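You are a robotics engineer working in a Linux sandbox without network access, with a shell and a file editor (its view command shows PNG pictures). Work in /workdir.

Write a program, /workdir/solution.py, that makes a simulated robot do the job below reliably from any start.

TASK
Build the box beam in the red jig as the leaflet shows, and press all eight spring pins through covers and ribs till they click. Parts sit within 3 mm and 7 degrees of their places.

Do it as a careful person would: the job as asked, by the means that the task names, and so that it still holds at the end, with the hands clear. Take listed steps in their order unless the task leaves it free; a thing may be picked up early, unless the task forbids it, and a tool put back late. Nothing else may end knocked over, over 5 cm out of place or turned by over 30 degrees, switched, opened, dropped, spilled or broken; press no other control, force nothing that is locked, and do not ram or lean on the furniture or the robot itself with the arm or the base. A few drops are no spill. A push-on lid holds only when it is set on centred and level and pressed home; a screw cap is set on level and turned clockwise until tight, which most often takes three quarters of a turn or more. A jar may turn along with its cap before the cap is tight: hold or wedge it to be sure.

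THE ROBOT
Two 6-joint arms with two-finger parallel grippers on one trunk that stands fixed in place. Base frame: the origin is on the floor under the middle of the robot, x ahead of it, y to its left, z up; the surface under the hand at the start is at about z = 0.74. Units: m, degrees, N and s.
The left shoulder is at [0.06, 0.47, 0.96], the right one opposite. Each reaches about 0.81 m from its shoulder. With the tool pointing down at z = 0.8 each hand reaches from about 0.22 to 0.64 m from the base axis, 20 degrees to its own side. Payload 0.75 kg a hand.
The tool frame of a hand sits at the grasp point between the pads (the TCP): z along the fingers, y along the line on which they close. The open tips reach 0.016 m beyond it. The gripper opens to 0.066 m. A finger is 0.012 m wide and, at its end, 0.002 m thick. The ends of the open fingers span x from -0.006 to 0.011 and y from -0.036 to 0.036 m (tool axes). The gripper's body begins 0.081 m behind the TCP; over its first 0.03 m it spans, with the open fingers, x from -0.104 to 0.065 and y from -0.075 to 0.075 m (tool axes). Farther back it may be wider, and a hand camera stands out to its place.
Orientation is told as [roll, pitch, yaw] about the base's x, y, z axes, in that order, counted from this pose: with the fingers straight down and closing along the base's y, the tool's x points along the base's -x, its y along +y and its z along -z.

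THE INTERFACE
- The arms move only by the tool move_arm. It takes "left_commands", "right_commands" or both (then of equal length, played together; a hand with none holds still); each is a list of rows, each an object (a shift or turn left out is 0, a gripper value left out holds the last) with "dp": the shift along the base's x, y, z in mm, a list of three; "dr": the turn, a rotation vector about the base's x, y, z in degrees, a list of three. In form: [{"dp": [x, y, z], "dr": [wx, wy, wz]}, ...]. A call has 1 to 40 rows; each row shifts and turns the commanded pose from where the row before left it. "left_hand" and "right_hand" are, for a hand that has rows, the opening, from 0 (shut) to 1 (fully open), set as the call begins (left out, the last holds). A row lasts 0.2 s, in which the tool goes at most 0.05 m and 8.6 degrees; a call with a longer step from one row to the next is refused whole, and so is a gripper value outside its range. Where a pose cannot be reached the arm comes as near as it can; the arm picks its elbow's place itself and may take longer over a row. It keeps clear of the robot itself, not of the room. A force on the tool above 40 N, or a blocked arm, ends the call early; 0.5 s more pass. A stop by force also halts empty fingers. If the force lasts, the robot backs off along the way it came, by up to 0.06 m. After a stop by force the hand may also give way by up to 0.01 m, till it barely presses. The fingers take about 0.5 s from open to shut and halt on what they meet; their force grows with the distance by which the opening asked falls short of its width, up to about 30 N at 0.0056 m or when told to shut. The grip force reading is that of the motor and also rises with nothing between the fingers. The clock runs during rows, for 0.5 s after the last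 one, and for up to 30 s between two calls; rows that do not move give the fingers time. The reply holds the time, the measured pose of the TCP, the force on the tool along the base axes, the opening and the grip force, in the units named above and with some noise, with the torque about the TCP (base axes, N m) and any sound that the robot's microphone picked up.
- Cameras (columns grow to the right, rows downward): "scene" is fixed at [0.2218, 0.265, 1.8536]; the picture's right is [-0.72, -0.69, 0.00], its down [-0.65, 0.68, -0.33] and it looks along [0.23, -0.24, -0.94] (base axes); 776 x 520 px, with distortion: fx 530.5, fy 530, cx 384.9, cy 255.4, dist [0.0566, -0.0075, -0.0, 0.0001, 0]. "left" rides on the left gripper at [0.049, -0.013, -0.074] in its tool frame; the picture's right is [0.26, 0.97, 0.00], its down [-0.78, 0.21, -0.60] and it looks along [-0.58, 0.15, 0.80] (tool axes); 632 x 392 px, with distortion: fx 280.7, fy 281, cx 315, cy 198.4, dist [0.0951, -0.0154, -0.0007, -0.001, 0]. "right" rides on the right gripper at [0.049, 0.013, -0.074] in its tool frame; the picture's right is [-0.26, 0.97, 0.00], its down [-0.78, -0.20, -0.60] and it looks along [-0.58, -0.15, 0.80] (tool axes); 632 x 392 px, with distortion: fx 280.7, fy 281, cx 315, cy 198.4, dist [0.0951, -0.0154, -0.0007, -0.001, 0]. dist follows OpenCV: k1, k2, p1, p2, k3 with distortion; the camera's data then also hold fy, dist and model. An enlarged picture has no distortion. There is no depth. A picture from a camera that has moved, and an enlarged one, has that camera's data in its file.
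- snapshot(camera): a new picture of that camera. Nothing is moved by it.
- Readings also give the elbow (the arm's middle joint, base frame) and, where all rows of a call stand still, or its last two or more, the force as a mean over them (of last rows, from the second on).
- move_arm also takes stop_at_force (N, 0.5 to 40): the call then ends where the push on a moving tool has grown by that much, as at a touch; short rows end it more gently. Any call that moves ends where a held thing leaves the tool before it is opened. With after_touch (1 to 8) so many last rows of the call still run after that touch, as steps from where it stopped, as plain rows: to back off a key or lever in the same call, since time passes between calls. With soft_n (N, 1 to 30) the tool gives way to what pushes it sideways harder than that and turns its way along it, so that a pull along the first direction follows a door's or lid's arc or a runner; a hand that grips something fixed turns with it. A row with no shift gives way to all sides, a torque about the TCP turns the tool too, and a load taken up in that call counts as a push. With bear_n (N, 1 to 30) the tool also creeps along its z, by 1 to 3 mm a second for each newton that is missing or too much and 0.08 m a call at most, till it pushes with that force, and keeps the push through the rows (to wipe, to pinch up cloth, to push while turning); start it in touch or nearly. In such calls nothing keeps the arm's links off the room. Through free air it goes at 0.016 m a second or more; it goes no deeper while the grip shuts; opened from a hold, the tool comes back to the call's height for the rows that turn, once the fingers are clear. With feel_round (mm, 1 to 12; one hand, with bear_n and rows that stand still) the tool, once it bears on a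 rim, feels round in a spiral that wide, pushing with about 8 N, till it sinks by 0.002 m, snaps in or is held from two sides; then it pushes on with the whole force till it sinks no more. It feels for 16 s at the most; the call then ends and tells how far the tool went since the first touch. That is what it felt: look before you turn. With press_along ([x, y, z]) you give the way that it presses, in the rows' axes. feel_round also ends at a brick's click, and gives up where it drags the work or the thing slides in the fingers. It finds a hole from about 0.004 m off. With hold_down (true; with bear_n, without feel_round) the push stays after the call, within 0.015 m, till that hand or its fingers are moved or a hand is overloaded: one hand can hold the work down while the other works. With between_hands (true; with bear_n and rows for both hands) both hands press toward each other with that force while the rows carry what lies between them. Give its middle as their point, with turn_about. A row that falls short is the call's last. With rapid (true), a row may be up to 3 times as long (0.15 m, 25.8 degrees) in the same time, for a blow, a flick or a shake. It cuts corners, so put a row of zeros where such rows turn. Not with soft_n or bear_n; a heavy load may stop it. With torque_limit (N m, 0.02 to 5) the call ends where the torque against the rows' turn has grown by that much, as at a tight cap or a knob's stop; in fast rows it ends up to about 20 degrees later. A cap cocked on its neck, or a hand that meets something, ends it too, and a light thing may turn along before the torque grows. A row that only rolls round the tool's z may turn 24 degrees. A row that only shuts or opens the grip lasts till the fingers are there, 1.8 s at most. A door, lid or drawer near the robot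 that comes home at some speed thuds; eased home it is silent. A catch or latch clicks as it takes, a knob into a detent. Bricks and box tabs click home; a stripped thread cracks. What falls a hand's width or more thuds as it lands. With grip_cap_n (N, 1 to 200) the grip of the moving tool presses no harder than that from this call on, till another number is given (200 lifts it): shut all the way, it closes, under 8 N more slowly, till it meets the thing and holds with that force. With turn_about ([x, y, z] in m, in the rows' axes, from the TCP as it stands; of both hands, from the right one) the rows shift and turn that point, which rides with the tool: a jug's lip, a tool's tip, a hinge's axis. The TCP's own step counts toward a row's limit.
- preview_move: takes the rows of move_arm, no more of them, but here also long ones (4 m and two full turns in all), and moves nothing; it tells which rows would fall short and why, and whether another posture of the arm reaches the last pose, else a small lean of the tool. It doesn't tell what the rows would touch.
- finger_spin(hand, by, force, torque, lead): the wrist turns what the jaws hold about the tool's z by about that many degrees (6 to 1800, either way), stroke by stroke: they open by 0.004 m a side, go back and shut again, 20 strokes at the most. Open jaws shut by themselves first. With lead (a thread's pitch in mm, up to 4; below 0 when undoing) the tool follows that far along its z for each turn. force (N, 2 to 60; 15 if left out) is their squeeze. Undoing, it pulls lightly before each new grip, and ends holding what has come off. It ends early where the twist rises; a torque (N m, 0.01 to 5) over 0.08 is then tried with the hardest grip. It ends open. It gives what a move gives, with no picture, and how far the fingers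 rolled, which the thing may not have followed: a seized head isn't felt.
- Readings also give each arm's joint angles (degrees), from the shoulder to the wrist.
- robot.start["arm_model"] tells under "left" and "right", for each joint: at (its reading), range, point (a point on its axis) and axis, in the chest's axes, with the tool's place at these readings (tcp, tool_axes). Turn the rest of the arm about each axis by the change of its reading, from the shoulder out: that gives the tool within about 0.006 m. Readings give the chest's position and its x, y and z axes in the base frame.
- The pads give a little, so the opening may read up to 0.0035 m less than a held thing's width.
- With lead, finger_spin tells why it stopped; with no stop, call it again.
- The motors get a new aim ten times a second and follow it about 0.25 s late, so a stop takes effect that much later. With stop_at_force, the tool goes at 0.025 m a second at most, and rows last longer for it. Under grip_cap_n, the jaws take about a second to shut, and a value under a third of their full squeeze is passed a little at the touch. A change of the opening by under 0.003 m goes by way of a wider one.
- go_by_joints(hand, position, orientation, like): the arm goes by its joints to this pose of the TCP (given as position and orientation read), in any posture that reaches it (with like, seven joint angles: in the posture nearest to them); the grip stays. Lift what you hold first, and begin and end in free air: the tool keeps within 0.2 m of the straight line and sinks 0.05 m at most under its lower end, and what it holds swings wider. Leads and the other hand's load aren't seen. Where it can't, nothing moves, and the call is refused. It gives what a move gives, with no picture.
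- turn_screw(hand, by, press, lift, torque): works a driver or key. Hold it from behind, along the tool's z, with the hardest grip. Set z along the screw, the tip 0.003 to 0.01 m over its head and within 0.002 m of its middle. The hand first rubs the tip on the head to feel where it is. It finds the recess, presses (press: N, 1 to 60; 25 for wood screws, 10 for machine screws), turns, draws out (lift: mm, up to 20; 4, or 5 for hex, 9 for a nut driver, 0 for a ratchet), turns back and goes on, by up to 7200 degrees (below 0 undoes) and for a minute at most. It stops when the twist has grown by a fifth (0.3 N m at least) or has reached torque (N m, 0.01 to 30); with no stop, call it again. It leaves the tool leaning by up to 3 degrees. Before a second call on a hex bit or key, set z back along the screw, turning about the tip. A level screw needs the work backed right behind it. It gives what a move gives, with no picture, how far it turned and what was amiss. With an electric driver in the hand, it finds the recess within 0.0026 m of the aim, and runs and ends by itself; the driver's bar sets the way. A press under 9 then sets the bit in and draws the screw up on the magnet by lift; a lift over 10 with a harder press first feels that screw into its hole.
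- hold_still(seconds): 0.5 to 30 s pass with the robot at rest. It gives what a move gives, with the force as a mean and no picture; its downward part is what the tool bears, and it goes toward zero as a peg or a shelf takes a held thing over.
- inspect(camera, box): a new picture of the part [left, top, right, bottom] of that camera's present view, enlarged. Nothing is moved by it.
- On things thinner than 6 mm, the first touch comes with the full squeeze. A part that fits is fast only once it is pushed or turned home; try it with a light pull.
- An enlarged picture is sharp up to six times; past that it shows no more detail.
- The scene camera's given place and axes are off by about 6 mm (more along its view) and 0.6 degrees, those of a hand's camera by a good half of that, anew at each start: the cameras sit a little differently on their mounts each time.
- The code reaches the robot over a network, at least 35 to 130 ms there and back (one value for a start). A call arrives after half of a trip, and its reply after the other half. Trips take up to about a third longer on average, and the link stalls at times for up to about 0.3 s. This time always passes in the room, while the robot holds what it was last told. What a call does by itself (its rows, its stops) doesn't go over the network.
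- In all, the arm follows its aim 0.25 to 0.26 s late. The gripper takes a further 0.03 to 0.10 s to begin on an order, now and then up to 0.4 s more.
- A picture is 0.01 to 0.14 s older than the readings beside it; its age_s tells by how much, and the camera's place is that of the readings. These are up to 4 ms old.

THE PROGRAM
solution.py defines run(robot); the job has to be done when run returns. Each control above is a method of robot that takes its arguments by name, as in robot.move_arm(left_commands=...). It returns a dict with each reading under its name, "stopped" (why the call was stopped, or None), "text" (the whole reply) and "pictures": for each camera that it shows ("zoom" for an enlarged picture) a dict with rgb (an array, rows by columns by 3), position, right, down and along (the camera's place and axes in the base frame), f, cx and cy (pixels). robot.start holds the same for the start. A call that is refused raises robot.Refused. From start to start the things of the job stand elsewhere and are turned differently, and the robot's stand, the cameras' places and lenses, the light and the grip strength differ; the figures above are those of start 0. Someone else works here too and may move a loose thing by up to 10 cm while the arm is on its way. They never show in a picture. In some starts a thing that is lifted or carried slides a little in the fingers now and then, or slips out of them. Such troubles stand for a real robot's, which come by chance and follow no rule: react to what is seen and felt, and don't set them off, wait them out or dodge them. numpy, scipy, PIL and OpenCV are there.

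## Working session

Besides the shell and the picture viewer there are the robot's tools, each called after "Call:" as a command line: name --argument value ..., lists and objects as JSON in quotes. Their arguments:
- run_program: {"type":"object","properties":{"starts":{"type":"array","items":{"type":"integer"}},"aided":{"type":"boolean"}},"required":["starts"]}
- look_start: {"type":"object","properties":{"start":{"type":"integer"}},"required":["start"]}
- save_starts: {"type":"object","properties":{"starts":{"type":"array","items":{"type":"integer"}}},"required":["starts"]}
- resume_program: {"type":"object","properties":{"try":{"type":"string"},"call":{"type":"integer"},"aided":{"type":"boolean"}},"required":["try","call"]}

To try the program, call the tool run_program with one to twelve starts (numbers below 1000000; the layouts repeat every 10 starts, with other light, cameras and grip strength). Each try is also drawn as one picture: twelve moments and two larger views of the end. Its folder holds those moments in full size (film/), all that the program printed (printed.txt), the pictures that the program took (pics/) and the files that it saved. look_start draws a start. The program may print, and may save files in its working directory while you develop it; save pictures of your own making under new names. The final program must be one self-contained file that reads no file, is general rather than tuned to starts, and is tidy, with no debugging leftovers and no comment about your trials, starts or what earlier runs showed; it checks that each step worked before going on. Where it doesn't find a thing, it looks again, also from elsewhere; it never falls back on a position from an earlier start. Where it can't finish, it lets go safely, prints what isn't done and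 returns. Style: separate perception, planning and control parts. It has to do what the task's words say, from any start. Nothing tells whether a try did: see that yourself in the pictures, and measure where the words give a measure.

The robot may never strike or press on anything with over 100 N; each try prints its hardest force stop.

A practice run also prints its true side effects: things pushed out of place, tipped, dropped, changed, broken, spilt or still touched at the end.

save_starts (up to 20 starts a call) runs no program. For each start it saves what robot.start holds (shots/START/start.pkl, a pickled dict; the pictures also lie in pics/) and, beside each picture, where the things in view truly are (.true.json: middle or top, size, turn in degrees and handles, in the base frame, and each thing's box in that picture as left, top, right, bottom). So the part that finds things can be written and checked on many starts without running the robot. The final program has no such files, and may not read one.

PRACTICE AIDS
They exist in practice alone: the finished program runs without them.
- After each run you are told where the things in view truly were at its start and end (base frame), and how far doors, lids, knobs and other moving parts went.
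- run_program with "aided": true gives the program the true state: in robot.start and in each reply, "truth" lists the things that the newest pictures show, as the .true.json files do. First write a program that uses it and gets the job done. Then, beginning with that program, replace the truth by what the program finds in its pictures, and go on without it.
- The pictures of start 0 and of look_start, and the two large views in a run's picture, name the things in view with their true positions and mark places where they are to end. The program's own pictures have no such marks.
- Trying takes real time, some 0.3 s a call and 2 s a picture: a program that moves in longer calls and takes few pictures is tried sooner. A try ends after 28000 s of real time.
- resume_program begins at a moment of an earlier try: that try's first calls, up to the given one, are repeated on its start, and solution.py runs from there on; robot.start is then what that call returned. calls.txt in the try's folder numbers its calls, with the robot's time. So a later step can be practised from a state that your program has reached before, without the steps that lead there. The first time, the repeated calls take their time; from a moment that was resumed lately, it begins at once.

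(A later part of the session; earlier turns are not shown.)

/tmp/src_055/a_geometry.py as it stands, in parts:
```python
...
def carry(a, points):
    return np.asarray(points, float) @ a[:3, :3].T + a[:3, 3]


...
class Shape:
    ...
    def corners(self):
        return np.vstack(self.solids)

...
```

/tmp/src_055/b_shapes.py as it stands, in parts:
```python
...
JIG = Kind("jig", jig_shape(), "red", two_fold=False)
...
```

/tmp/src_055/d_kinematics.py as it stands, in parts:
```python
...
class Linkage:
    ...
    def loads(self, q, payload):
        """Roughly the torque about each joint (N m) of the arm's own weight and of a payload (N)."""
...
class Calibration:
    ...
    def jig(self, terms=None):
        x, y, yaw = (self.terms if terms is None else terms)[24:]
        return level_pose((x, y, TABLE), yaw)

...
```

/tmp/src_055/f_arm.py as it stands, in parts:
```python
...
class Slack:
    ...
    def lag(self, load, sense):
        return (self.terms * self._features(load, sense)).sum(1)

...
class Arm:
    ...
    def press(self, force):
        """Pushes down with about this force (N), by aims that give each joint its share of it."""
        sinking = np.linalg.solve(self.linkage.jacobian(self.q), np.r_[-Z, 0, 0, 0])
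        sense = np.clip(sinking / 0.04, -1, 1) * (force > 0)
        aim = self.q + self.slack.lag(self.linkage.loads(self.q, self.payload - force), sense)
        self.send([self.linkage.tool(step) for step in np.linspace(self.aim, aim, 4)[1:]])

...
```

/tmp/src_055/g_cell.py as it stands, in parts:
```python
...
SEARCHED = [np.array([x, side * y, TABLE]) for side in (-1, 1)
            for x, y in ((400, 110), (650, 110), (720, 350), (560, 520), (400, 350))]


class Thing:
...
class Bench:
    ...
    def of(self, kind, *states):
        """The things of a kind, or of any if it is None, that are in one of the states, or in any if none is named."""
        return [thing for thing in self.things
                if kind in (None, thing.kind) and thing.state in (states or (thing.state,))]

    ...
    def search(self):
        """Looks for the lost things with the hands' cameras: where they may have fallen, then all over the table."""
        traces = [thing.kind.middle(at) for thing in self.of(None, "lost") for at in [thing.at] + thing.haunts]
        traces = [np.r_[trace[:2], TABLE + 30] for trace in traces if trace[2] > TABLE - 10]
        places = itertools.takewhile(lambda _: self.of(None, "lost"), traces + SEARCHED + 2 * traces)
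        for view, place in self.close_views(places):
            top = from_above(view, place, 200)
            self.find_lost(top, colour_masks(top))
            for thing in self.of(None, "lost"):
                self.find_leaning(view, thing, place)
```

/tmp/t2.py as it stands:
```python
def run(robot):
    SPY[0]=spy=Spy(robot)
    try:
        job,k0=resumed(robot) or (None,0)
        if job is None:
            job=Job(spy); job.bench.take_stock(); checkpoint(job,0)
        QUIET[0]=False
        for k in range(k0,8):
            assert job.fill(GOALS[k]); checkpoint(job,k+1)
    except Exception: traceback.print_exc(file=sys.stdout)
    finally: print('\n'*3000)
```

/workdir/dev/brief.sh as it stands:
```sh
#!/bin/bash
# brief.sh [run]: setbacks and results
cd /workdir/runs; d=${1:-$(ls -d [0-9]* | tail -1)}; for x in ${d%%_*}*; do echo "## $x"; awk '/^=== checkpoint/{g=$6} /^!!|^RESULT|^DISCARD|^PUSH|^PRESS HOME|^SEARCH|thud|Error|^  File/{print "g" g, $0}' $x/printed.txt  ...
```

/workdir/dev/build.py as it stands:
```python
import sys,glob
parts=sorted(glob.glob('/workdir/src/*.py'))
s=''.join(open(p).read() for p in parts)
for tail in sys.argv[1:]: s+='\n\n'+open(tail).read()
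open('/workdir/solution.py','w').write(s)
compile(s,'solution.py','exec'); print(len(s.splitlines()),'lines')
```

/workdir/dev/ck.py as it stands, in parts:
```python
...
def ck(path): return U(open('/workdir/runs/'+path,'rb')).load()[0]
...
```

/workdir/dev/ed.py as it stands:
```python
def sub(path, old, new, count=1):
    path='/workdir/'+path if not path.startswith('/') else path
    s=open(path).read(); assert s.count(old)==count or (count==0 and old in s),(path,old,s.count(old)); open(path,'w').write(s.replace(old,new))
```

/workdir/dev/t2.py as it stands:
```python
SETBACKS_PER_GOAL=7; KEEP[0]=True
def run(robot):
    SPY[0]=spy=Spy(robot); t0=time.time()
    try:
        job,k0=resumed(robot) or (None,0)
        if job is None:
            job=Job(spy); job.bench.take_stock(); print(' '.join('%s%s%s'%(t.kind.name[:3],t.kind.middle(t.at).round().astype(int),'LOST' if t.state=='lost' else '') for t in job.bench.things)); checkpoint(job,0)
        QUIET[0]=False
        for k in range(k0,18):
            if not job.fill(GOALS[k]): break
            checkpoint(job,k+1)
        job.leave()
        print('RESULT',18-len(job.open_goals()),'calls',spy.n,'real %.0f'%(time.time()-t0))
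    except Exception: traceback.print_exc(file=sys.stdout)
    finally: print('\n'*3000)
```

```bash
cd /workdir; python3 - <<'E'
import sys; sys.path.insert(0,'dev')
from ed import sub
G='src/g_cell.py'
sub(G,'''        """Looks for the lost things with the hands' cameras: where they may have fallen, then all over the table."""
''','''        """Looks for the lost things with the hands' cameras: where they may have fallen, then all over the table.

        Last come the places round the jig, which hides small things from most sides.
        """
''')
sub(G,'''        places = itertools.takewhile(lambda _: self.of(None, "lost"), traces + SEARCHED + 2 * traces)
''','''        nooks = [carry(jig.at, nook) for jig in self.of(JIG) for nook in JIG_NOOKS]
        places = itertools.takewhile(lambda _: self.of(None, "lost"), traces + SEARCHED + 2 * (traces + nooks))
''')
sub(G,'''(560, 520), (400, 350))]
''','''(560, 520), (400, 350))]
JIG_NOOKS = np.array([(190, 0, 0), (-190, 0, 0), (0, 70, 0), (0, -70, 0)])
''')
sub('src/f_arm.py','''        aim = self.q + self.slack.lag(self.linkage.loads(self.q, self.payload - force), sense)
''','''        lag = self.slack.lag(self.linkage.loads(self.q, self.payload - force), sense)
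        aim = np.clip(self.q + lag, *self.linkage.limits.T)
''')
E
python3 dev/build.py; cd dev; python3 -c "
from lean import *
c=JIG.shape.corners(); print(c.min(0),c.max(0))
job=ck('055_start125/ck_503.pkl') if 0 else None
"; sed -n 25,40p ../src/d_kinematics.py; sed -n 130,142p ../src/d_kinematics.py; grep -n "def spare_shoulder" -A14 ../src/d_kinematics.py
```

```text
3066 lines
[-164.7   -54.75    0.3 ] [164.7   54.75  22.25]
class Linkage:
    """An arm as its readings describe it: waist, shoulder, elbow and a wrist of three joints."""

    def __init__(self, model, chest):
        points = 1000 * (np.array(model["point"]) + chest)
        self.shoulder, self.sense = points[1], model["axis"][0][2]
        upper = points[3] - points[1]
        self.upper, self.fore = np.linalg.norm(upper), np.linalg.norm(points[5] - points[3])
        self.hand = np.linalg.norm(1000 * (np.array(model["tcp"]) + chest) - points[5])
        self.crook = np.degrees(np.arctan2(upper @ np.cross(model["axis"][1], Z), upper[2])) - model["at"][1]
        self.limits = np.array(model["range"])[USED_JOINTS] + np.outer([2, 0.4, 2, 2, 2, 2], [1, -1])
        self.limits[2, 0] = self.crook + 6

    def chain(self, q):
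        """The tool's pose, and a point on each joint's axis with that axis."""
        waist = about_z(self.sense * q[0])

    def strain(self, q):
        """A cost for postures near full stretch, near a straight wrist or near a joint's end; infinite past them."""
        bend, wrist = q[..., 2] - self.linkage.crook, q[..., 4]
        cost = (np.maximum(50 - bend, 0) / 18) ** 2 + (np.maximum(42 - wrist, 0) / 16) ** 2
        cost += (np.maximum(np.abs(q[..., 5]) - 155, 0) / 8) ** 2 + (np.maximum(np.abs(q[..., 3]) - 70, 0) / 30) ** 2
        room = np.minimum(q - self.linkage.limits[:, 0], self.linkage.limits[:, 1] - q)
        cost += np.maximum(4 - room[..., 1], 0) ** 2 / 6
        inside = (room > [2, 0.2, 2, 2, 2, 2]).all(-1)
        return np.where(inside & (bend > 17) & (wrist > 13) & (np.abs(q[..., 3]) < 120), cost, np.inf)


class Calibration:
119:    def spare_shoulder(self, start, path, payload):
120-        """The path, bent outward wherever an overloaded shoulder would have to rise: there the elbow lifts."""
121-        spared = [start]
122-        for q in path:
123-            tool = self.tool(q)
124-            if self.linkage.loads(spared[-1], payload)[1] > SHOULDER_STRENGTH:
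125-                while q[1] < spared[-1][1] - 0.1 and q[2] > self.linkage.crook + 15:
126-                    tool = shifted(tool, 0.5 * self.outward(tool))
127-                    q = self.joints(tool, q)
128-            spared.append(q)
129-        return spared[1:]
130-
131-    def strain(self, q):
132-        """A cost for postures near full stretch, near a straight wrist or near a joint's end; infinite past them."""
133-        bend, wrist = q[..., 2] - self.linkage.crook, q[..., 4]
```

```bash
cd /workdir; awk 'length>120' src/*.py; python3 dev/build.py dev/tail.py dev/t2.py
```

```text
3197 lines
```

Call:
run_program --starts '[131,132,133,134,135,136,138,139,140,141,142,144]'

```text
start 131: the program ran to its end; ended at 1691 s after 742 calls; force stops 0; side effects: none; picture: runs/056_start131/film.png
truly, at the start (base frame, m): notched channel middle [0.409, 0.086, 0.763], turned 93.0 degrees; flanged rib middle [0.609, 0.102, 0.759], turned -9.0 degrees; flanged rib middle [0.663, 0.263, 0.759], turned -86.0 degrees; flanged rib middle [0.638, 0.185, 0.759], turned -18.0 degrees; flanged rib middle [0.389, 0.315, 0.759], turned -66.0 degrees; baffle plate middle [0.545, 0.33, 0.779], turned -90.0 degrees; baffle plate middle [0.545, 0.29, 0.779], turned -90.0 degrees; baffle plate middle [0.545, 0.25, 0.779], turned -90.0 degrees; hat cover middle [0.674, -0.314, 0.748], turned 42.0 degrees; hat cover middle [0.626, -0.079, 0.748], turned 102.0 degrees; spring pin middle [0.398, -0.255, 0.746], turned -31.0 degrees; spring pin middle [0.325, -0.301, 0.746], turned 120.0 degrees; spring pin middle [0.523, -0.183, 0.746], turned -101.0 degrees; spring pin middle [0.277, -0.172, 0.746], turned 118.0 degrees; spring pin middle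 [0.321, -0.018, 0.746], turned 91.0 degrees; spring pin middle [0.436, -0.108, 0.746], turned 10.0 degrees
truly, at the end (base frame, m): notched channel middle [0.505, 0.01, 0.773], turned 90.0 degrees; flanged rib middle [0.505, 0.105, 0.771], turned -90.0 degrees; baffle plate middle [0.505, -0.118, 0.785], turned 90.0 degrees; baffle plate middle [0.505, 0.01, 0.785], turned -90.0 degrees; baffle plate middle [0.505, 0.138, 0.785], turned -90.0 degrees; hat cover middle [0.505, 0.074, 0.798], turned -90.0 degrees; hat cover middle [0.505, -0.053, 0.798], turned -90.0 degrees; spring pin middle [0.488, -0.024, 0.803], turned -177.0 degrees; spring pin middle [0.488, 0.104, 0.803], turned 111.0 degrees; spring pin middle [0.521, 0.104, 0.803], turned 124.0 degrees; spring pin middle [0.489, 0.044, 0.803], turned 101.0 degrees; spring pin middle [0.521, -0.024, 0.803], turned 94.0 degrees; spring pin middle [0.489, -0.084, 0.803], turned 142.0 degrees; spring pin middle [0.522, 0.044, 0.803], turned 82.0 degrees; spring pin middle [0.522, -0.084, 0.803], turned 100.0 degrees; orange rivet box middle [0.41, -0.865, 0.754], turned -4.0 degrees

start 132: the program ran to its end; ended at 1731 s after 793 calls; force stops 0; side effects: none; picture: runs/056_start132/film.png
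truly, at the start (base frame, m): notched channel middle [0.361, 0.056, 0.763], turned -92.0 degrees; flanged rib middle [0.353, 0.348, 0.759], turned 74.0 degrees; flanged rib middle [0.272, 0.064, 0.759], turned -168.0 degrees; flanged rib middle [0.282, 0.24, 0.759], turned -38.0 degrees; flanged rib middle [0.409, 0.283, 0.759], turned 154.0 degrees; baffle plate middle [0.545, 0.28, 0.779], turned -90.0 degrees; baffle plate middle [0.545, 0.24, 0.779], turned -90.0 degrees; baffle plate middle [0.545, 0.2, 0.779], turned -90.0 degrees; hat cover middle [0.331, -0.393, 0.748], turned 42.0 degrees; hat cover middle [0.443, -0.352, 0.748], turned -96.0 degrees; spring pin middle [0.581, -0.224, 0.746], turned -110.0 degrees; spring pin middle [0.688, -0.272, 0.746], turned -158.0 degrees; spring pin middle [0.583, -0.359, 0.746], turned 164.0 degrees; spring pin middle [0.39, -0.145, 0.746], turned -93.0 degrees; spring pin middle [0.603, -0.076, 0.746], turned -159.0 degrees; spring pin middle [0.354, -0.239, 0.746], turned -173.0 degrees
truly, at the end (base frame, m): notched channel middle [0.505, -0.04, 0.773], turned -90.0 degrees; flanged rib middle [0.506, -0.073, 0.771], turned -90.0 degrees; flanged rib middle [0.505, -0.134, 0.771], turned 90.0 degrees; flanged rib middle [0.506, -0.006, 0.771], turned 90.0 degrees; baffle plate middle [0.506, -0.168, 0.785], turned 90.0 degrees; baffle plate middle [0.506, -0.039, 0.785], turned -90.0 degrees; baffle plate middle [0.505, 0.089, 0.785], turned -90.0 degrees; hat cover middle [0.506, -0.103, 0.798], turned -90.0 degrees; hat cover middle [0.506, 0.025, 0.798], turned 90.0 degrees; spring pin middle [0.489, -0.134, 0.803], turned 13.0 degrees; spring pin middle [0.489, -0.073, 0.803], turned -15.0 degrees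; spring pin middle [0.522, -0.133, 0.803], turned 78.0 degrees; spring pin middle [0.489, -0.005, 0.802], turned 95.0 degrees; spring pin middle [0.522, 0.055, 0.803], turned 82.0 degrees; spring pin middle [0.522, -0.005, 0.802], turned 94.0 degrees; spring pin middle [0.522, -0.074, 0.803], turned 165.0 degrees

start 133: the program ran to its end; ended at 1833 s after 854 calls; force stops 0; side effects: none; picture: runs/056_start133/film.png
truly, at the start (base frame, m): notched channel middle [0.371, 0.101, 0.763], turned -85.0 degrees; flanged rib middle [0.397, 0.305, 0.759], turned 89.0 degrees; flanged rib middle [0.673, 0.198, 0.759], turned 102.0 degrees; flanged rib middle [0.646, 0.109, 0.759], turned -174.0 degrees; flanged rib middle [0.646, 0.323, 0.759], turned 137.0 degrees; baffle plate middle [0.545, 0.33, 0.779], turned -90.0 degrees; baffle plate middle [0.545, 0.29, 0.779], turned -90.0 degrees; baffle plate middle [0.545, 0.25, 0.779], turned -90.0 degrees; hat cover middle [0.272, -0.063, 0.748], turned 104.0 degrees; hat cover middle [0.42, -0.283, 0.748], turned -84.0 degrees; spring pin middle [0.749, -0.328, 0.746], turned 135.0 degrees; spring pin middle [0.292, -0.328, 0.746], turned -161.0 degrees; spring pin middle [0.325, -0.166, 0.746], turned 103.0 degrees; spring pin middle [0.332, -0.26, 0.746], turned -110.0 degrees; spring pin middle [0.41, -0.165, 0.746], turned -19.0 degrees; spring pin middle [0.626, -0.193, 0.746], turned -118.0 degrees
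truly, at the end (base frame, m): notched channel middle [0.505, 0.01, 0.773], turned 90.0 degrees; flanged rib middle [0.506, -0.023, 0.771], turned -90.0 degrees; flanged rib middle [0.505, -0.085, 0.771], turned 90.0 degrees; baffle plate middle [0.505, -0.118, 0.785], turned 90.0 degrees; baffle plate middle [0.506, 0.01, 0.785], turned -90.0 degrees; baffle plate middle [0.505, 0.138, 0.785], turned -90.0 degrees; hat cover middle [0.505, -0.054, 0.798], turned 90.0 degrees; hat cover middle [0.506, 0.075, 0.798], turned -90.0 degrees; spring pin middle [0.489, -0.024, 0.803], turned 131.0 degrees; spring pin middle [0.488, -0.084, 0.803], turned 129.0 degrees; spring pin middle [0.522, 0.104, 0.803], turned 87.0 degrees; spring pin middle [0.522, 0.045, 0.803], turned 80.0 degrees; spring pin middle [0.489, 0.104, 0.803], turned 103.0 degrees; spring pin middle [0.522, -0.024, 0.803], turned 122.0 degrees; spring pin middle [0.521, -0.084, 0.803], turned 93.0 degrees; spring pin middle [0.489, 0.045, 0.803], turned 54.0 degrees

start 134: the program ran to its end; ended at 1951 s after 892 calls; force stops 1, the hardest at 40 N; side effects: none; picture: runs/056_start134/film.png
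truly, at the start (base frame, m): notched channel middle [0.363, -0.03, 0.763], turned -90.0 degrees; flanged rib middle [0.487, 0.373, 0.759], turned -161.0 degrees; flanged rib middle [0.58, 0.161, 0.759], turned -80.0 degrees; flanged rib middle [0.346, 0.185, 0.759], turned -153.0 degrees; flanged rib middle [0.415, 0.194, 0.759], turned -79.0 degrees; baffle plate middle [0.545, 0.28, 0.779], turned -90.0 degrees; baffle plate middle [0.545, 0.24, 0.779], turned -90.0 degrees; baffle plate middle [0.545, 0.2, 0.779], turned -90.0 degrees; hat cover middle [0.283, -0.149, 0.748], turned 80.0 degrees; hat cover middle [0.426, -0.259, 0.748], turned 163.0 degrees; spring pin middle [0.661, -0.401, 0.746], turned -98.0 degrees; spring pin middle [0.423, -0.065, 0.746], turned 170.0 degrees; spring pin middle [0.507, -0.406, 0.746], turned -90.0 degrees; spring pin middle [0.274, -0.403, 0.746], turned -152.0 degrees; spring pin middle [0.438, -0.118, 0.75], turned -63.0 degrees; spring pin middle [0.435, -0.177, 0.746], turned -3.0 degrees
truly, at the end (base frame, m): notched channel middle [0.505, -0.04, 0.773], turned -90.0 degrees; flanged rib middle [0.505, -0.135, 0.771], turned 90.0 degrees; flanged rib middle [0.505, -0.007, 0.771], turned 90.0 degrees; flanged rib middle [0.505, -0.073, 0.771], turned -90.0 degrees; baffle plate middle [0.505, -0.04, 0.785], turned 90.0 degrees; baffle plate middle [0.505, -0.167, 0.785], turned 90.0 degrees; baffle plate middle [0.506, 0.088, 0.785], turned -90.0 degrees; hat cover middle [0.505, 0.024, 0.798], turned 90.0 degrees; hat cover middle [0.506, -0.103, 0.798], turned 90.0 degrees; spring pin middle [0.522, 0.054, 0.803], turned 55.0 degrees; spring pin middle [0.489, 0.054, 0.803], turned 94.0 degrees; spring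 pin middle [0.488, -0.074, 0.803], turned 39.0 degrees; spring pin middle [0.489, -0.006, 0.803], turned 91.0 degrees; spring pin middle [0.521, -0.074, 0.803], turned 76.0 degrees; spring pin middle [0.522, -0.006, 0.803], turned 177.0 degrees; spring pin middle [0.489, -0.134, 0.803], turned 111.0 degrees

start 135: the program ran to its end; ended at 1770 s after 864 calls; force stops 0; side effects: none; picture: runs/056_start135/film.png
truly, at the start (base frame, m): notched channel middle [0.378, -0.001, 0.763], turned 94.0 degrees; flanged rib middle [0.364, 0.207, 0.759], turned -17.0 degrees; flanged rib middle [0.375, 0.382, 0.759], turned 89.0 degrees; flanged rib middle [0.458, 0.429, 0.759], turned -146.0 degrees; flanged rib middle [0.666, 0.227, 0.759], turned -126.0 degrees; baffle plate middle [0.545, 0.38, 0.779], turned -90.0 degrees; baffle plate middle [0.545, 0.34, 0.779], turned -90.0 degrees; baffle plate middle [0.545, 0.3, 0.779], turned -90.0 degrees; hat cover middle [0.36, -0.292, 0.748], turned 118.0 degrees; hat cover middle [0.493, -0.366, 0.748], turned -8.0 degrees; spring pin middle [0.627, -0.06, 0.746], turned -172.0 degrees; spring pin middle [0.625, 0.085, 0.746], turned -41.0 degrees; spring pin middle [0.27, 0.052, 0.746], turned 42.0 degrees; spring pin middle [0.407, -0.194, 0.746], turned 87.0 degrees; spring pin middle [0.673, -0.129, 0.746], turned 168.0 degrees; spring pin middle [0.442, -0.119, 0.746], turned -159.0 degrees
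truly, at the end (base frame, m): notched channel middle [0.505, 0.06, 0.773], turned 90.0 degrees; baffle plate middle [0.506, -0.068, 0.785], turned 90.0 degrees; baffle plate middle [0.506, 0.06, 0.785], turned -90.0 degrees; baffle plate middle [0.505, 0.188, 0.785], turned 90.0 degrees; hat cover middle [0.505, 0.123, 0.798], turned 90.0 degrees; hat cover middle [0.505, -0.005, 0.798], turned -90.0 degrees; spring pin middle [0.488, -0.035, 0.803], turned 132.0 degrees; spring pin middle [0.521, 0.154, 0.803], turned 85.0 degrees; spring pin middle [0.522, 0.094, 0.803], turned 97.0 degrees; spring pin middle [0.489, 0.094, 0.803], turned 110.0 degrees; spring pin middle [0.686, -0.049, 0.746], turned 169.0 degrees; spring pin middle [0.521, -0.035, 0.802], turned 125.0 degrees; spring pin middle [0.488, 0.154, 0.803], turned 83.0 degrees; spring pin middle [0.522, 0.026, 0.803], turned 96.0 degrees; blue clevis bracket middle [0.36, -0.895, 0.755], turned -86.0 degrees; orange rivet box middle [0.41, -0.815, 0.754], turned -4.0 degrees

start 136: the program ran to its end; ended at 1782 s after 775 calls; force stops 0; side effects: none; picture: runs/056_start136/film.png
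truly, at the start (base frame, m): notched channel middle [0.421, 0.097, 0.763], turned -91.0 degrees; flanged rib middle [0.328, 0.014, 0.759], turned -114.0 degrees; flanged rib middle [0.715, 0.336, 0.759], turned 87.0 degrees; flanged rib middle [0.454, 0.294, 0.759], turned 56.0 degrees; flanged rib middle [0.35, 0.309, 0.759], turned -123.0 degrees; baffle plate middle [0.595, 0.43, 0.779], turned -90.0 degrees; baffle plate middle [0.595, 0.39, 0.779], turned -90.0 degrees; baffle plate middle [0.595, 0.35, 0.779], turned -90.0 degrees; hat cover middle [0.362, -0.21, 0.748], turned 16.0 degrees; hat cover middle [0.484, -0.269, 0.748], turned -75.0 degrees; spring pin middle [0.628, 0.052, 0.746], turned 158.0 degrees; spring pin middle [0.685, -0.289, 0.746], turned 38.0 degrees; spring pin middle [0.291, -0.113, 0.746], turned -73.0 degrees; spring pin middle [0.461, -0.149, 0.746], turned 20.0 degrees; spring pin middle [0.49, 0.089, 0.746], turned -167.0 degrees; spring pin middle [0.493, -0.092, 0.746], turned 72.0 degrees
truly, at the end (base frame, m): notched channel middle [0.555, 0.11, 0.773], turned -90.0 degrees; flanged rib middle [0.555, 0.077, 0.771], turned -90.0 degrees; flanged rib middle [0.556, 0.014, 0.771], turned 90.0 degrees; flanged rib middle [0.556, 0.143, 0.771], turned 90.0 degrees; baffle plate middle [0.555, -0.018, 0.785], turned 90.0 degrees; baffle plate middle [0.556, 0.11, 0.785], turned -90.0 degrees; baffle plate middle [0.555, 0.238, 0.785], turned -90.0 degrees; hat cover middle [0.556, 0.045, 0.798], turned -90.0 degrees; hat cover middle [0.555, 0.173, 0.798], turned 90.0 degrees; spring pin middle [0.571, 0.203, 0.803], turned 123.0 degrees; spring pin middle [0.539, 0.015, 0.803], turned 72.0 degrees; spring pin middle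 [0.572, 0.076, 0.803], turned 88.0 degrees; spring pin middle [0.572, 0.144, 0.803], turned 70.0 degrees; spring pin middle [0.538, 0.076, 0.803], turned 87.0 degrees; spring pin middle [0.539, 0.143, 0.803], turned 99.0 degrees; spring pin middle [0.538, 0.203, 0.803], turned 116.0 degrees

start 138: the program ran to its end; ended at 1913 s after 851 calls; force stops 0; side effects: none; picture: runs/056_start138/film.png
truly, at the start (base frame, m): notched channel middle [0.386, 0.0, 0.763], turned -112.0 degrees; flanged rib middle [0.437, 0.316, 0.759], turned 82.0 degrees; flanged rib middle [0.655, 0.202, 0.759], turned -165.0 degrees; flanged rib middle [0.595, 0.433, 0.759], turned -33.0 degrees; flanged rib middle [0.424, 0.249, 0.759], turned 12.0 degrees; baffle plate middle [0.595, 0.33, 0.779], turned -90.0 degrees; baffle plate middle [0.595, 0.29, 0.779], turned -90.0 degrees; baffle plate middle [0.595, 0.25, 0.779], turned -90.0 degrees; hat cover middle [0.34, -0.399, 0.748], turned -93.0 degrees; hat cover middle [0.443, -0.237, 0.748], turned 2.0 degrees; spring pin middle [0.642, -0.052, 0.746], turned -118.0 degrees; spring pin middle [0.516, -0.159, 0.755], turned -3.0 degrees; spring pin middle [0.656, -0.125, 0.746], turned 134.0 degrees; spring pin middle [0.334, -0.28, 0.746], turned -144.0 degrees; spring pin middle [0.496, 0.074, 0.755], turned -82.0 degrees; spring pin middle [0.593, -0.422, 0.746], turned 92.0 degrees
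truly, at the end (base frame, m): notched channel middle [0.555, 0.01, 0.773], turned -90.0 degrees; baffle plate middle [0.555, -0.118, 0.785], turned 90.0 degrees; baffle plate middle [0.555, 0.01, 0.785], turned -90.0 degrees; baffle plate middle [0.556, 0.137, 0.785], turned -90.0 degrees; hat cover middle [0.555, 0.074, 0.798], turned 90.0 degrees; hat cover middle [0.555, -0.054, 0.798], turned -90.0 degrees; spring pin middle [0.571, 0.104, 0.803], turned 122.0 degrees; spring pin middle [0.571, -0.084, 0.803], turned 58.0 degrees; spring pin middle [0.538, -0.084, 0.803], turned 61.0 degrees; spring pin middle [0.571, 0.044, 0.803], turned 106.0 degrees; spring pin middle [0.571, -0.024, 0.803], turned 125.0 degrees; spring pin middle [0.538, 0.044, 0.803], turned 72.0 degrees; spring pin middle [0.538, 0.103, 0.803], turned 147.0 degrees; spring pin middle [0.538, -0.025, 0.803], turned 144.0 degrees; spacer sleeve middle [0.432, 0.859, 0.769], turned -90.0 degrees; spacer sleeve middle [0.432, 0.913, 0.769], turned -90.0 degrees

start 139: the program ran to its end; ended at 1993 s after 948 calls; force stops 0; side effects: none; picture: runs/056_start139/film.png
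truly, at the start (base frame, m): notched channel middle [0.43, 0.003, 0.763], turned -91.0 degrees; flanged rib middle [0.335, 0.25, 0.759], turned 172.0 degrees; flanged rib middle [0.551, 0.401, 0.759], turned 100.0 degrees; flanged rib middle [0.708, 0.134, 0.759], turned -164.0 degrees; flanged rib middle [0.438, 0.419, 0.759], turned 165.0 degrees; baffle plate middle [0.595, 0.33, 0.779], turned -90.0 degrees; baffle plate middle [0.595, 0.29, 0.779], turned -90.0 degrees; baffle plate middle [0.595, 0.25, 0.779], turned -90.0 degrees; hat cover middle [0.328, -0.219, 0.748], turned -91.0 degrees; hat cover middle [0.438, -0.237, 0.748], turned 113.0 degrees; spring pin middle [0.65, -0.228, 0.746], turned 49.0 degrees; spring pin middle [0.679, -0.443, 0.746], turned -152.0 degrees; spring pin middle [0.356, -0.377, 0.746], turned -179.0 degrees; spring pin middle [0.648, -0.061, 0.746], turned 153.0 degrees; spring pin middle [0.432, -0.395, 0.746], turned -77.0 degrees; spring pin middle [0.346, 0.046, 0.746], turned -84.0 degrees
truly, at the end (base frame, m): notched channel middle [0.555, 0.01, 0.773], turned -90.0 degrees; flanged rib middle [0.555, 0.043, 0.771], turned 90.0 degrees; flanged rib middle [0.555, 0.105, 0.771], turned -90.0 degrees; baffle plate middle [0.556, -0.118, 0.785], turned 90.0 degrees; baffle plate middle [0.556, 0.01, 0.785], turned -90.0 degrees; baffle plate middle [0.555, 0.139, 0.785], turned -90.0 degrees; hat cover middle [0.555, 0.075, 0.798], turned -90.0 degrees; hat cover middle [0.555, -0.054, 0.798], turned -90.0 degrees; spring pin middle [0.65, -0.228, 0.746], turned 49.0 degrees; spring pin middle [0.679, -0.443, 0.746], turned -152.0 degrees; spring pin middle [0.398, 0.111, 0.746], turned 89.0 degrees; spring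 pin middle [0.572, 0.104, 0.803], turned 105.0 degrees; spring pin middle [0.432, -0.395, 0.746], turned -77.0 degrees; spring pin middle [0.574, 0.036, 0.798], turned -8.0 degrees; spring pin middle [0.696, -0.193, 0.746], turned -81.0 degrees; spring pin middle [0.491, -0.044, 0.746], turned -8.0 degrees

start 140: the program ran to its end; ended at 1971 s after 882 calls; force stops 0; side effects: none; picture: runs/056_start140/film.png
truly, at the start (base frame, m): notched channel middle [0.418, 0.064, 0.763], turned -90.0 degrees; flanged rib middle [0.489, 0.151, 0.759], turned -4.0 degrees; flanged rib middle [0.442, 0.263, 0.759], turned -121.0 degrees; flanged rib middle [0.501, 0.557, 0.759], turned -164.0 degrees; flanged rib middle [0.336, 0.299, 0.759], turned 74.0 degrees; baffle plate middle [0.595, 0.43, 0.779], turned -90.0 degrees; baffle plate middle [0.595, 0.39, 0.779], turned -90.0 degrees; baffle plate middle [0.595, 0.35, 0.779], turned -90.0 degrees; hat cover middle [0.352, -0.183, 0.748], turned -13.0 degrees; hat cover middle [0.468, -0.162, 0.748], turned -97.0 degrees; spring pin middle [0.413, -0.269, 0.746], turned -16.0 degrees; spring pin middle [0.327, 0.208, 0.746], turned 57.0 degrees; spring pin middle [0.601, -0.31, 0.746], turned 121.0 degrees; spring pin middle [0.369, -0.1, 0.746], turned -81.0 degrees; spring pin middle [0.478, -0.28, 0.746], turned -67.0 degrees; spring pin middle [0.474, 0.043, 0.746], turned 170.0 degrees
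truly, at the end (base frame, m): notched channel middle [0.555, 0.11, 0.773], turned -90.0 degrees; flanged rib middle [0.555, 0.077, 0.771], turned -90.0 degrees; flanged rib middle [0.555, 0.015, 0.771], turned 90.0 degrees; flanged rib middle [0.555, 0.143, 0.771], turned 90.0 degrees; flanged rib middle [0.555, 0.205, 0.771], turned -90.0 degrees; baffle plate middle [0.555, -0.018, 0.785], turned 90.0 degrees; baffle plate middle [0.555, 0.11, 0.785], turned -90.0 degrees; baffle plate middle [0.555, 0.238, 0.785], turned -90.0 degrees; hat cover middle [0.555, 0.174, 0.798], turned 90.0 degrees; hat cover middle [0.556, 0.046, 0.798], turned 90.0 degrees; spring pin middle [0.538, 0.204, 0.803], turned 126.0 degrees; spring pin middle [0.571, 0.204, 0.803], turned 91.0 degrees; spring pin middle [0.539, 0.016, 0.803], turned 92.0 degrees; spring pin middle [0.572, 0.076, 0.803], turned 104.0 degrees; spring pin middle [0.539, 0.144, 0.803], turned 87.0 degrees; spring pin middle [0.572, 0.016, 0.803], turned -44.0 degrees

start 141: the program ran to its end; ended at 1772 s after 766 calls; force stops 0; side effects: none; picture: runs/056_start141/film.png
truly, at the start (base frame, m): notched channel middle [0.409, 0.086, 0.763], turned 93.0 degrees; flanged rib middle [0.609, 0.102, 0.759], turned -9.0 degrees; flanged rib middle [0.663, 0.263, 0.759], turned -86.0 degrees; flanged rib middle [0.638, 0.185, 0.759], turned -18.0 degrees; flanged rib middle [0.389, 0.315, 0.759], turned -66.0 degrees; baffle plate middle [0.545, 0.33, 0.779], turned -90.0 degrees; baffle plate middle [0.545, 0.29, 0.779], turned -90.0 degrees; baffle plate middle [0.545, 0.25, 0.779], turned -90.0 degrees; hat cover middle [0.674, -0.314, 0.748], turned 42.0 degrees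; hat cover middle [0.626, -0.079, 0.748], turned 102.0 degrees; spring pin middle [0.398, -0.255, 0.746], turned -31.0 degrees; spring pin middle [0.325, -0.301, 0.746], turned 120.0 degrees; spring pin middle [0.523, -0.183, 0.746], turned -101.0 degrees; spring pin middle [0.277, -0.172, 0.746], turned 118.0 degrees; spring pin middle [0.321, -0.018, 0.746], turned 91.0 degrees; spring pin middle [0.436, -0.108, 0.746], turned 10.0 degrees
truly, at the end (base frame, m): notched channel middle [0.505, 0.01, 0.773], turned 90.0 degrees; flanged rib middle [0.505, 0.105, 0.771], turned -90.0 degrees; baffle plate middle [0.505, -0.118, 0.785], turned 90.0 degrees; baffle plate middle [0.506, 0.01, 0.785], turned -90.0 degrees; baffle plate middle [0.506, 0.138, 0.785], turned -90.0 degrees; hat cover middle [0.506, 0.074, 0.798], turned -90.0 degrees; hat cover middle [0.506, -0.053, 0.798], turned -90.0 degrees; spring pin middle [0.488, -0.084, 0.803], turned 63.0 degrees; spring pin middle [0.489, 0.044, 0.803], turned 86.0 degrees; spring pin middle [0.521, 0.104, 0.803], turned 123.0 degrees; spring pin middle [0.522, 0.044, 0.803], turned 121.0 degrees; spring pin middle [0.522, -0.024, 0.803], turned -165.0 degrees; spring pin middle [0.489, -0.024, 0.803], turned 165.0 degrees; spring pin middle [0.489, 0.104, 0.803], turned 70.0 degrees; spring pin middle [0.521, -0.084, 0.803], turned 82.0 degrees; orange rivet box middle [0.41, -0.865, 0.754], turned -4.0 degrees

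start 142: the program ran to its end; ended at 1664 s after 738 calls; force stops 0; side effects: none; picture: runs/056_start142/film.png
truly, at the start (base frame, m): notched channel middle [0.361, 0.056, 0.763], turned -92.0 degrees; flanged rib middle [0.353, 0.348, 0.759], turned 74.0 degrees; flanged rib middle [0.272, 0.064, 0.759], turned -168.0 degrees; flanged rib middle [0.282, 0.24, 0.759], turned -38.0 degrees; flanged rib middle [0.409, 0.283, 0.759], turned 154.0 degrees; baffle plate middle [0.545, 0.28, 0.779], turned -90.0 degrees; baffle plate middle [0.545, 0.24, 0.779], turned -90.0 degrees; baffle plate middle [0.545, 0.2, 0.779], turned -90.0 degrees; hat cover middle [0.331, -0.393, 0.748], turned 42.0 degrees; hat cover middle [0.443, -0.352, 0.748], turned -96.0 degrees; spring pin middle [0.581, -0.224, 0.746], turned -110.0 degrees; spring pin middle [0.688, -0.272, 0.746], turned -158.0 degrees; spring pin middle [0.583, -0.359, 0.746], turned 164.0 degrees; spring pin middle [0.39, -0.145, 0.746], turned -93.0 degrees; spring pin middle [0.603, -0.076, 0.746], turned -159.0 degrees; spring pin middle [0.354, -0.239, 0.746], turned -173.0 degrees
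truly, at the end (base frame, m): notched channel middle [0.505, -0.04, 0.773], turned -90.0 degrees; flanged rib middle [0.505, -0.073, 0.771], turned -90.0 degrees; flanged rib middle [0.505, -0.135, 0.771], turned 90.0 degrees; baffle plate middle [0.505, -0.168, 0.785], turned 90.0 degrees; baffle plate middle [0.506, -0.04, 0.785], turned -90.0 degrees; baffle plate middle [0.506, 0.088, 0.785], turned -90.0 degrees; hat cover middle [0.505, -0.103, 0.798], turned -90.0 degrees; hat cover middle [0.505, 0.025, 0.798], turned 90.0 degrees; spring pin middle [0.489, -0.074, 0.803], turned 95.0 degrees; spring pin middle [0.488, -0.133, 0.803], turned 91.0 degrees; spring pin middle [0.522, -0.074, 0.803], turned 112.0 degrees; spring pin middle [0.489, -0.005, 0.802], turned 107.0 degrees; spring pin middle [0.522, -0.005, 0.802], turned 106.0 degrees; spring pin middle [0.522, -0.134, 0.803], turned 57.0 degrees; spring pin middle [0.522, 0.054, 0.803], turned 113.0 degrees; spring pin middle [0.488, 0.054, 0.803], turned 79.0 degrees

start 144: the program ran to its end; ended at 1992 s after 854 calls; force stops 0; side effects: none; picture: runs/056_start144/film.png
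truly, at the start (base frame, m): notched channel middle [0.363, -0.03, 0.763], turned -90.0 degrees; flanged rib middle [0.487, 0.373, 0.759], turned -161.0 degrees; flanged rib middle [0.58, 0.161, 0.759], turned -80.0 degrees; flanged rib middle [0.346, 0.185, 0.759], turned -153.0 degrees; flanged rib middle [0.415, 0.194, 0.759], turned -79.0 degrees; baffle plate middle [0.545, 0.28, 0.779], turned -90.0 degrees; baffle plate middle [0.545, 0.24, 0.779], turned -90.0 degrees; baffle plate middle [0.545, 0.2, 0.779], turned -90.0 degrees; hat cover middle [0.283, -0.149, 0.748], turned 80.0 degrees; hat cover middle [0.426, -0.259, 0.748], turned 163.0 degrees; spring pin middle [0.661, -0.401, 0.746], turned -98.0 degrees; spring pin middle [0.423, -0.065, 0.746], turned 170.0 degrees; spring pin middle [0.507, -0.406, 0.746], turned -90.0 degrees; spring pin middle [0.274, -0.403, 0.746], turned -152.0 degrees; spring pin middle [0.438, -0.118, 0.75], turned -63.0 degrees; spring pin middle [0.435, -0.177, 0.746], turned -3.0 degrees
truly, at the end (base frame, m): notched channel middle [0.505, -0.04, 0.773], turned -90.0 degrees; baffle plate middle [0.505, -0.168, 0.785], turned 90.0 degrees; baffle plate middle [0.506, -0.04, 0.785], turned 90.0 degrees; baffle plate middle [0.506, 0.088, 0.785], turned -90.0 degrees; hat cover middle [0.505, -0.104, 0.798], turned -90.0 degrees; hat cover middle [0.505, 0.025, 0.798], turned 90.0 degrees; spring pin middle [0.489, 0.054, 0.803], turned 89.0 degrees; spring pin middle [0.522, -0.134, 0.802], turned 94.0 degrees; spring pin middle [0.489, -0.134, 0.803], turned 21.0 degrees; spring pin middle [0.488, -0.006, 0.802], turned 107.0 degrees; spring pin middle [0.488, -0.074, 0.803], turned 97.0 degrees; spring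 pin middle [0.521, -0.006, 0.803], turned 175.0 degrees; spring pin middle [0.522, 0.054, 0.803], turned 86.0 degrees; spring pin middle [0.521, -0.074, 0.803], turned 120.0 degrees; orange rivet box middle [0.41, -0.915, 0.754], turned -4.0 degrees
```

```bash
cd /workdir; cp -r src /tmp/src_056; dev/brief.sh 056 | cut -c1-135
```

```text
## 056_start131
g0) PUSH pin [526. -186. 746.] by right t0H way [38. 7. 0.]
g0) PUSH pin [521. -186. 746.] by right t12H way [58. 11. 0.]
g0) PUSH pin [526. -188. 746.] by right t0L way [38. 8. 0.]
g0) PUSH pin [521. -186. 746.] by right t0H way [38. 9. 0.]
g3) !! [176] the fingers shut to 55 mm on the rib
g15) !! [617] the pin is not where it was
g18) RESULT 18 calls 742 real 1654
## 056_start132
g0) PUSH pin [586. -354. 746.] by right t0L way [14. -57. 0.]
g0) PUSH pin [585. -353. 746.] by right t0L way [7. -59. 0.]
g12) !! [502] the right arm's move ended early: stopped in row 13 (right hand): the held thing left the tool
g15) !! [646] the right arm's move ended early: stopped in row 16 (right hand): the held thing left the tool
g18) RESULT 18 calls 793 real 1677
## 056_start133
g10) !! [441] the right arm's move ended early: stopped in row 10 (right hand): the held thing left the tool
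g14) !! [675] the right arm's move ended early: stopped in row 7 (right hand): the held thing left the tool
g18) RESULT 18 calls 854 real 1680
## 056_start134
g6) !! [255] the baffle is not seen in the fingers
g6) !! [256] the left arm's move ended early: stopped in row 1 (left hand): the held thing left the tool
g10) !! [458] the pin is not where it was
g11) !! [555] the pin has slid in the fingers
g17) PUSH pin [509. -411. 747.] by right t0H way [55. -21. 0.]
g17) !! [844] the right arm's move ended early: stopped in row 7 (right hand): the force on the tool passed its limit at 40 N 
g18) RESULT 18 calls 892 real 1821
## 056_start135
g9) !! [399] the cover doesn't get past the far wall, 12 mm short
g16) !! [683] the pin is not where it was
g17) !! [743] no hand gets at the pin
g17) SEARCH ['pin']
g17) !! [760] no hand gets at the pin
g17) SEARCH ['pin']
g17) !! [777] no hand gets at the pin
g17) SEARCH ['pin']
g17) !! [794] no hand gets at the pin
g17) SEARCH ['pin']
g17) !! [811] no hand gets at the pin
g17) SEARCH ['pin']
g17) !! [828] no hand gets at the pin
g17) SEARCH ['pin']
g17) !! [845] no hand gets at the pin
g17) SEARCH ['pin']
g17) !! [862] no hand gets at the pin
g17) RESULT 17 calls 864 real 1672
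## 056_start136
g SEARCH ['pin']
g18) RESULT 18 calls 775 real 1679
## 056_start138
g16) !! [761] the pin is not seen in the fingers
g16) !! [770] the pin isn't home
g16) PRESS HOME [0.8 -0.3 4.1 -0.7 0.7 -96.0]
g18) RESULT 18 calls 851 real 1772
## 056_start139
g4) !! [234] the rib has slid in the fingers
g5) !! [297] the baffle is held up, 15 mm short
g11) !! [551] the pin is not seen in its place
g11) !! [587] the pin has slid in the fingers
g11) !! [633] the pin is not seen in the fingers
g11) !! [678] the pin has slid in the fingers
g11) !! [724] the pin has slid in the fingers
g11) !! [868] the pin doesn't find its hole
g11) !! [908] the pin has slid in the fingers
g11) !! [931] the pin has slid in the fingers
g11) DISCARD pin
g11) RESULT 11 calls 948 real 2094
## 056_start140
g SEARCH ['rib']
g0) PUSH pin [638. -224. 746.] by right t22H way [-2. -39. 0.]
g0) PUSH pin [638. -225. 746.] by right t22H way [-1. -39. 0.]
g0) SEARCH ['rib']
g0) PUSH pin [636. 47. 747.] by left t43H way [24. 54. 0.]
g0) PUSH pin [636. 46. 746.] by left t43H way [26. 53. 0.]
g0) SEARCH ['rib']
g2) !! [212] the rib is held up, 38 mm short
g18) RESULT 18 calls 882 real 1818
## 056_start141
g0) PUSH pin [527. -187. 746.] by right t0H way [38. 7. 0.]
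g0) PUSH pin [520. -186. 746.] by right t0L way [38. 8. 0.]
g0) !! [75] the fingers don't get down beside the pin, 3 mm short
g3) !! [195] the fingers shut to 55 mm on the rib
g18) RESULT 18 calls 766 real 1665
## 056_start142
g9) PUSH pin [585. -352. 746.] by right t12L way [-0. -16. 0.]
g9) PUSH pin [585. -352. 746.] by right t0L way [7. -59. 0.]
g10) !! [443] the pin is not where it was
g18) RESULT 18 calls 738 real 1640
## 056_start144
g7) !! [320] the right hand doesn't see the baffle that is held out
g7) !! [361] the baffle has slid in the fingers
g8) !! [408] the cover is not seen in the fingers
g8) !! [410] the cover is not seen in the fingers
g8) DISCARD cover
g16) PUSH pin [509. -411. 747.] by right t12L way [55. -22. 0.]
g18) RESULT 18 calls 854 real 1926
```

```bash
cd /workdir; wc -l src/*.py; ls runs | tail -30; cat dev/part.sh; cat dev/brief.sh
```

```text
   213 src/a_geometry.py
   207 src/b_shapes.py
   299 src/c1_fitting.py
   318 src/c2_survey.py
   191 src/d_kinematics.py
   676 src/e_planning.py
   258 src/f_arm.py
   344 src/g_cell.py
   394 src/h_skills.py
   166 src/i_job.py
  3066 total
054_start327
054_start337
054_start347
054_start357
054_start367
054_start377
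055_start120
055_start121
055_start122
055_start123
055_start124
055_start125
055_start126
055_start127
055_start128
055_start129
055_start130
055_start137
056_start131
056_start132
056_start133
056_start134
056_start135
056_start136
056_start138
056_start139
056_start140
056_start141
056_start142
056_start144
#!/bin/bash
# part.sh run from to : log lines between two call numbers
awk -v a=$2 -v b=$3 '{ if (match($0,/\[[0-9]+\] /) && RSTART<6) n=substr($0,RSTART+1,RLENGTH-3)+0; if (n>=a && n<=b && NF) print }' /workdir/runs/$1/printed.txt | sed 's/  */ /g; s/\[ /[/g; s/-0\.0/0/g; s/ 0\.0/ 0/g' | cut -c1-${4:-170}
#!/bin/bash
# brief.sh [run]: setbacks and results
cd /workdir/runs; d=${1:-$(ls -d [0-9]* | tail -1)}; for x in ${d%%_*}*; do echo "## $x"; awk '/^=== checkpoint/{g=$6} /^!!|^RESULT|^DISCARD|^PUSH|^PRESS HOME|^SEARCH|thud|Error|^  File/{print "g" g, $0}' $x/printed.txt | sed 's/  */ /g; s/\[ /[/g; s/; the commanded.*//; s/(the readings.*//' | cut -c1-170; done
```

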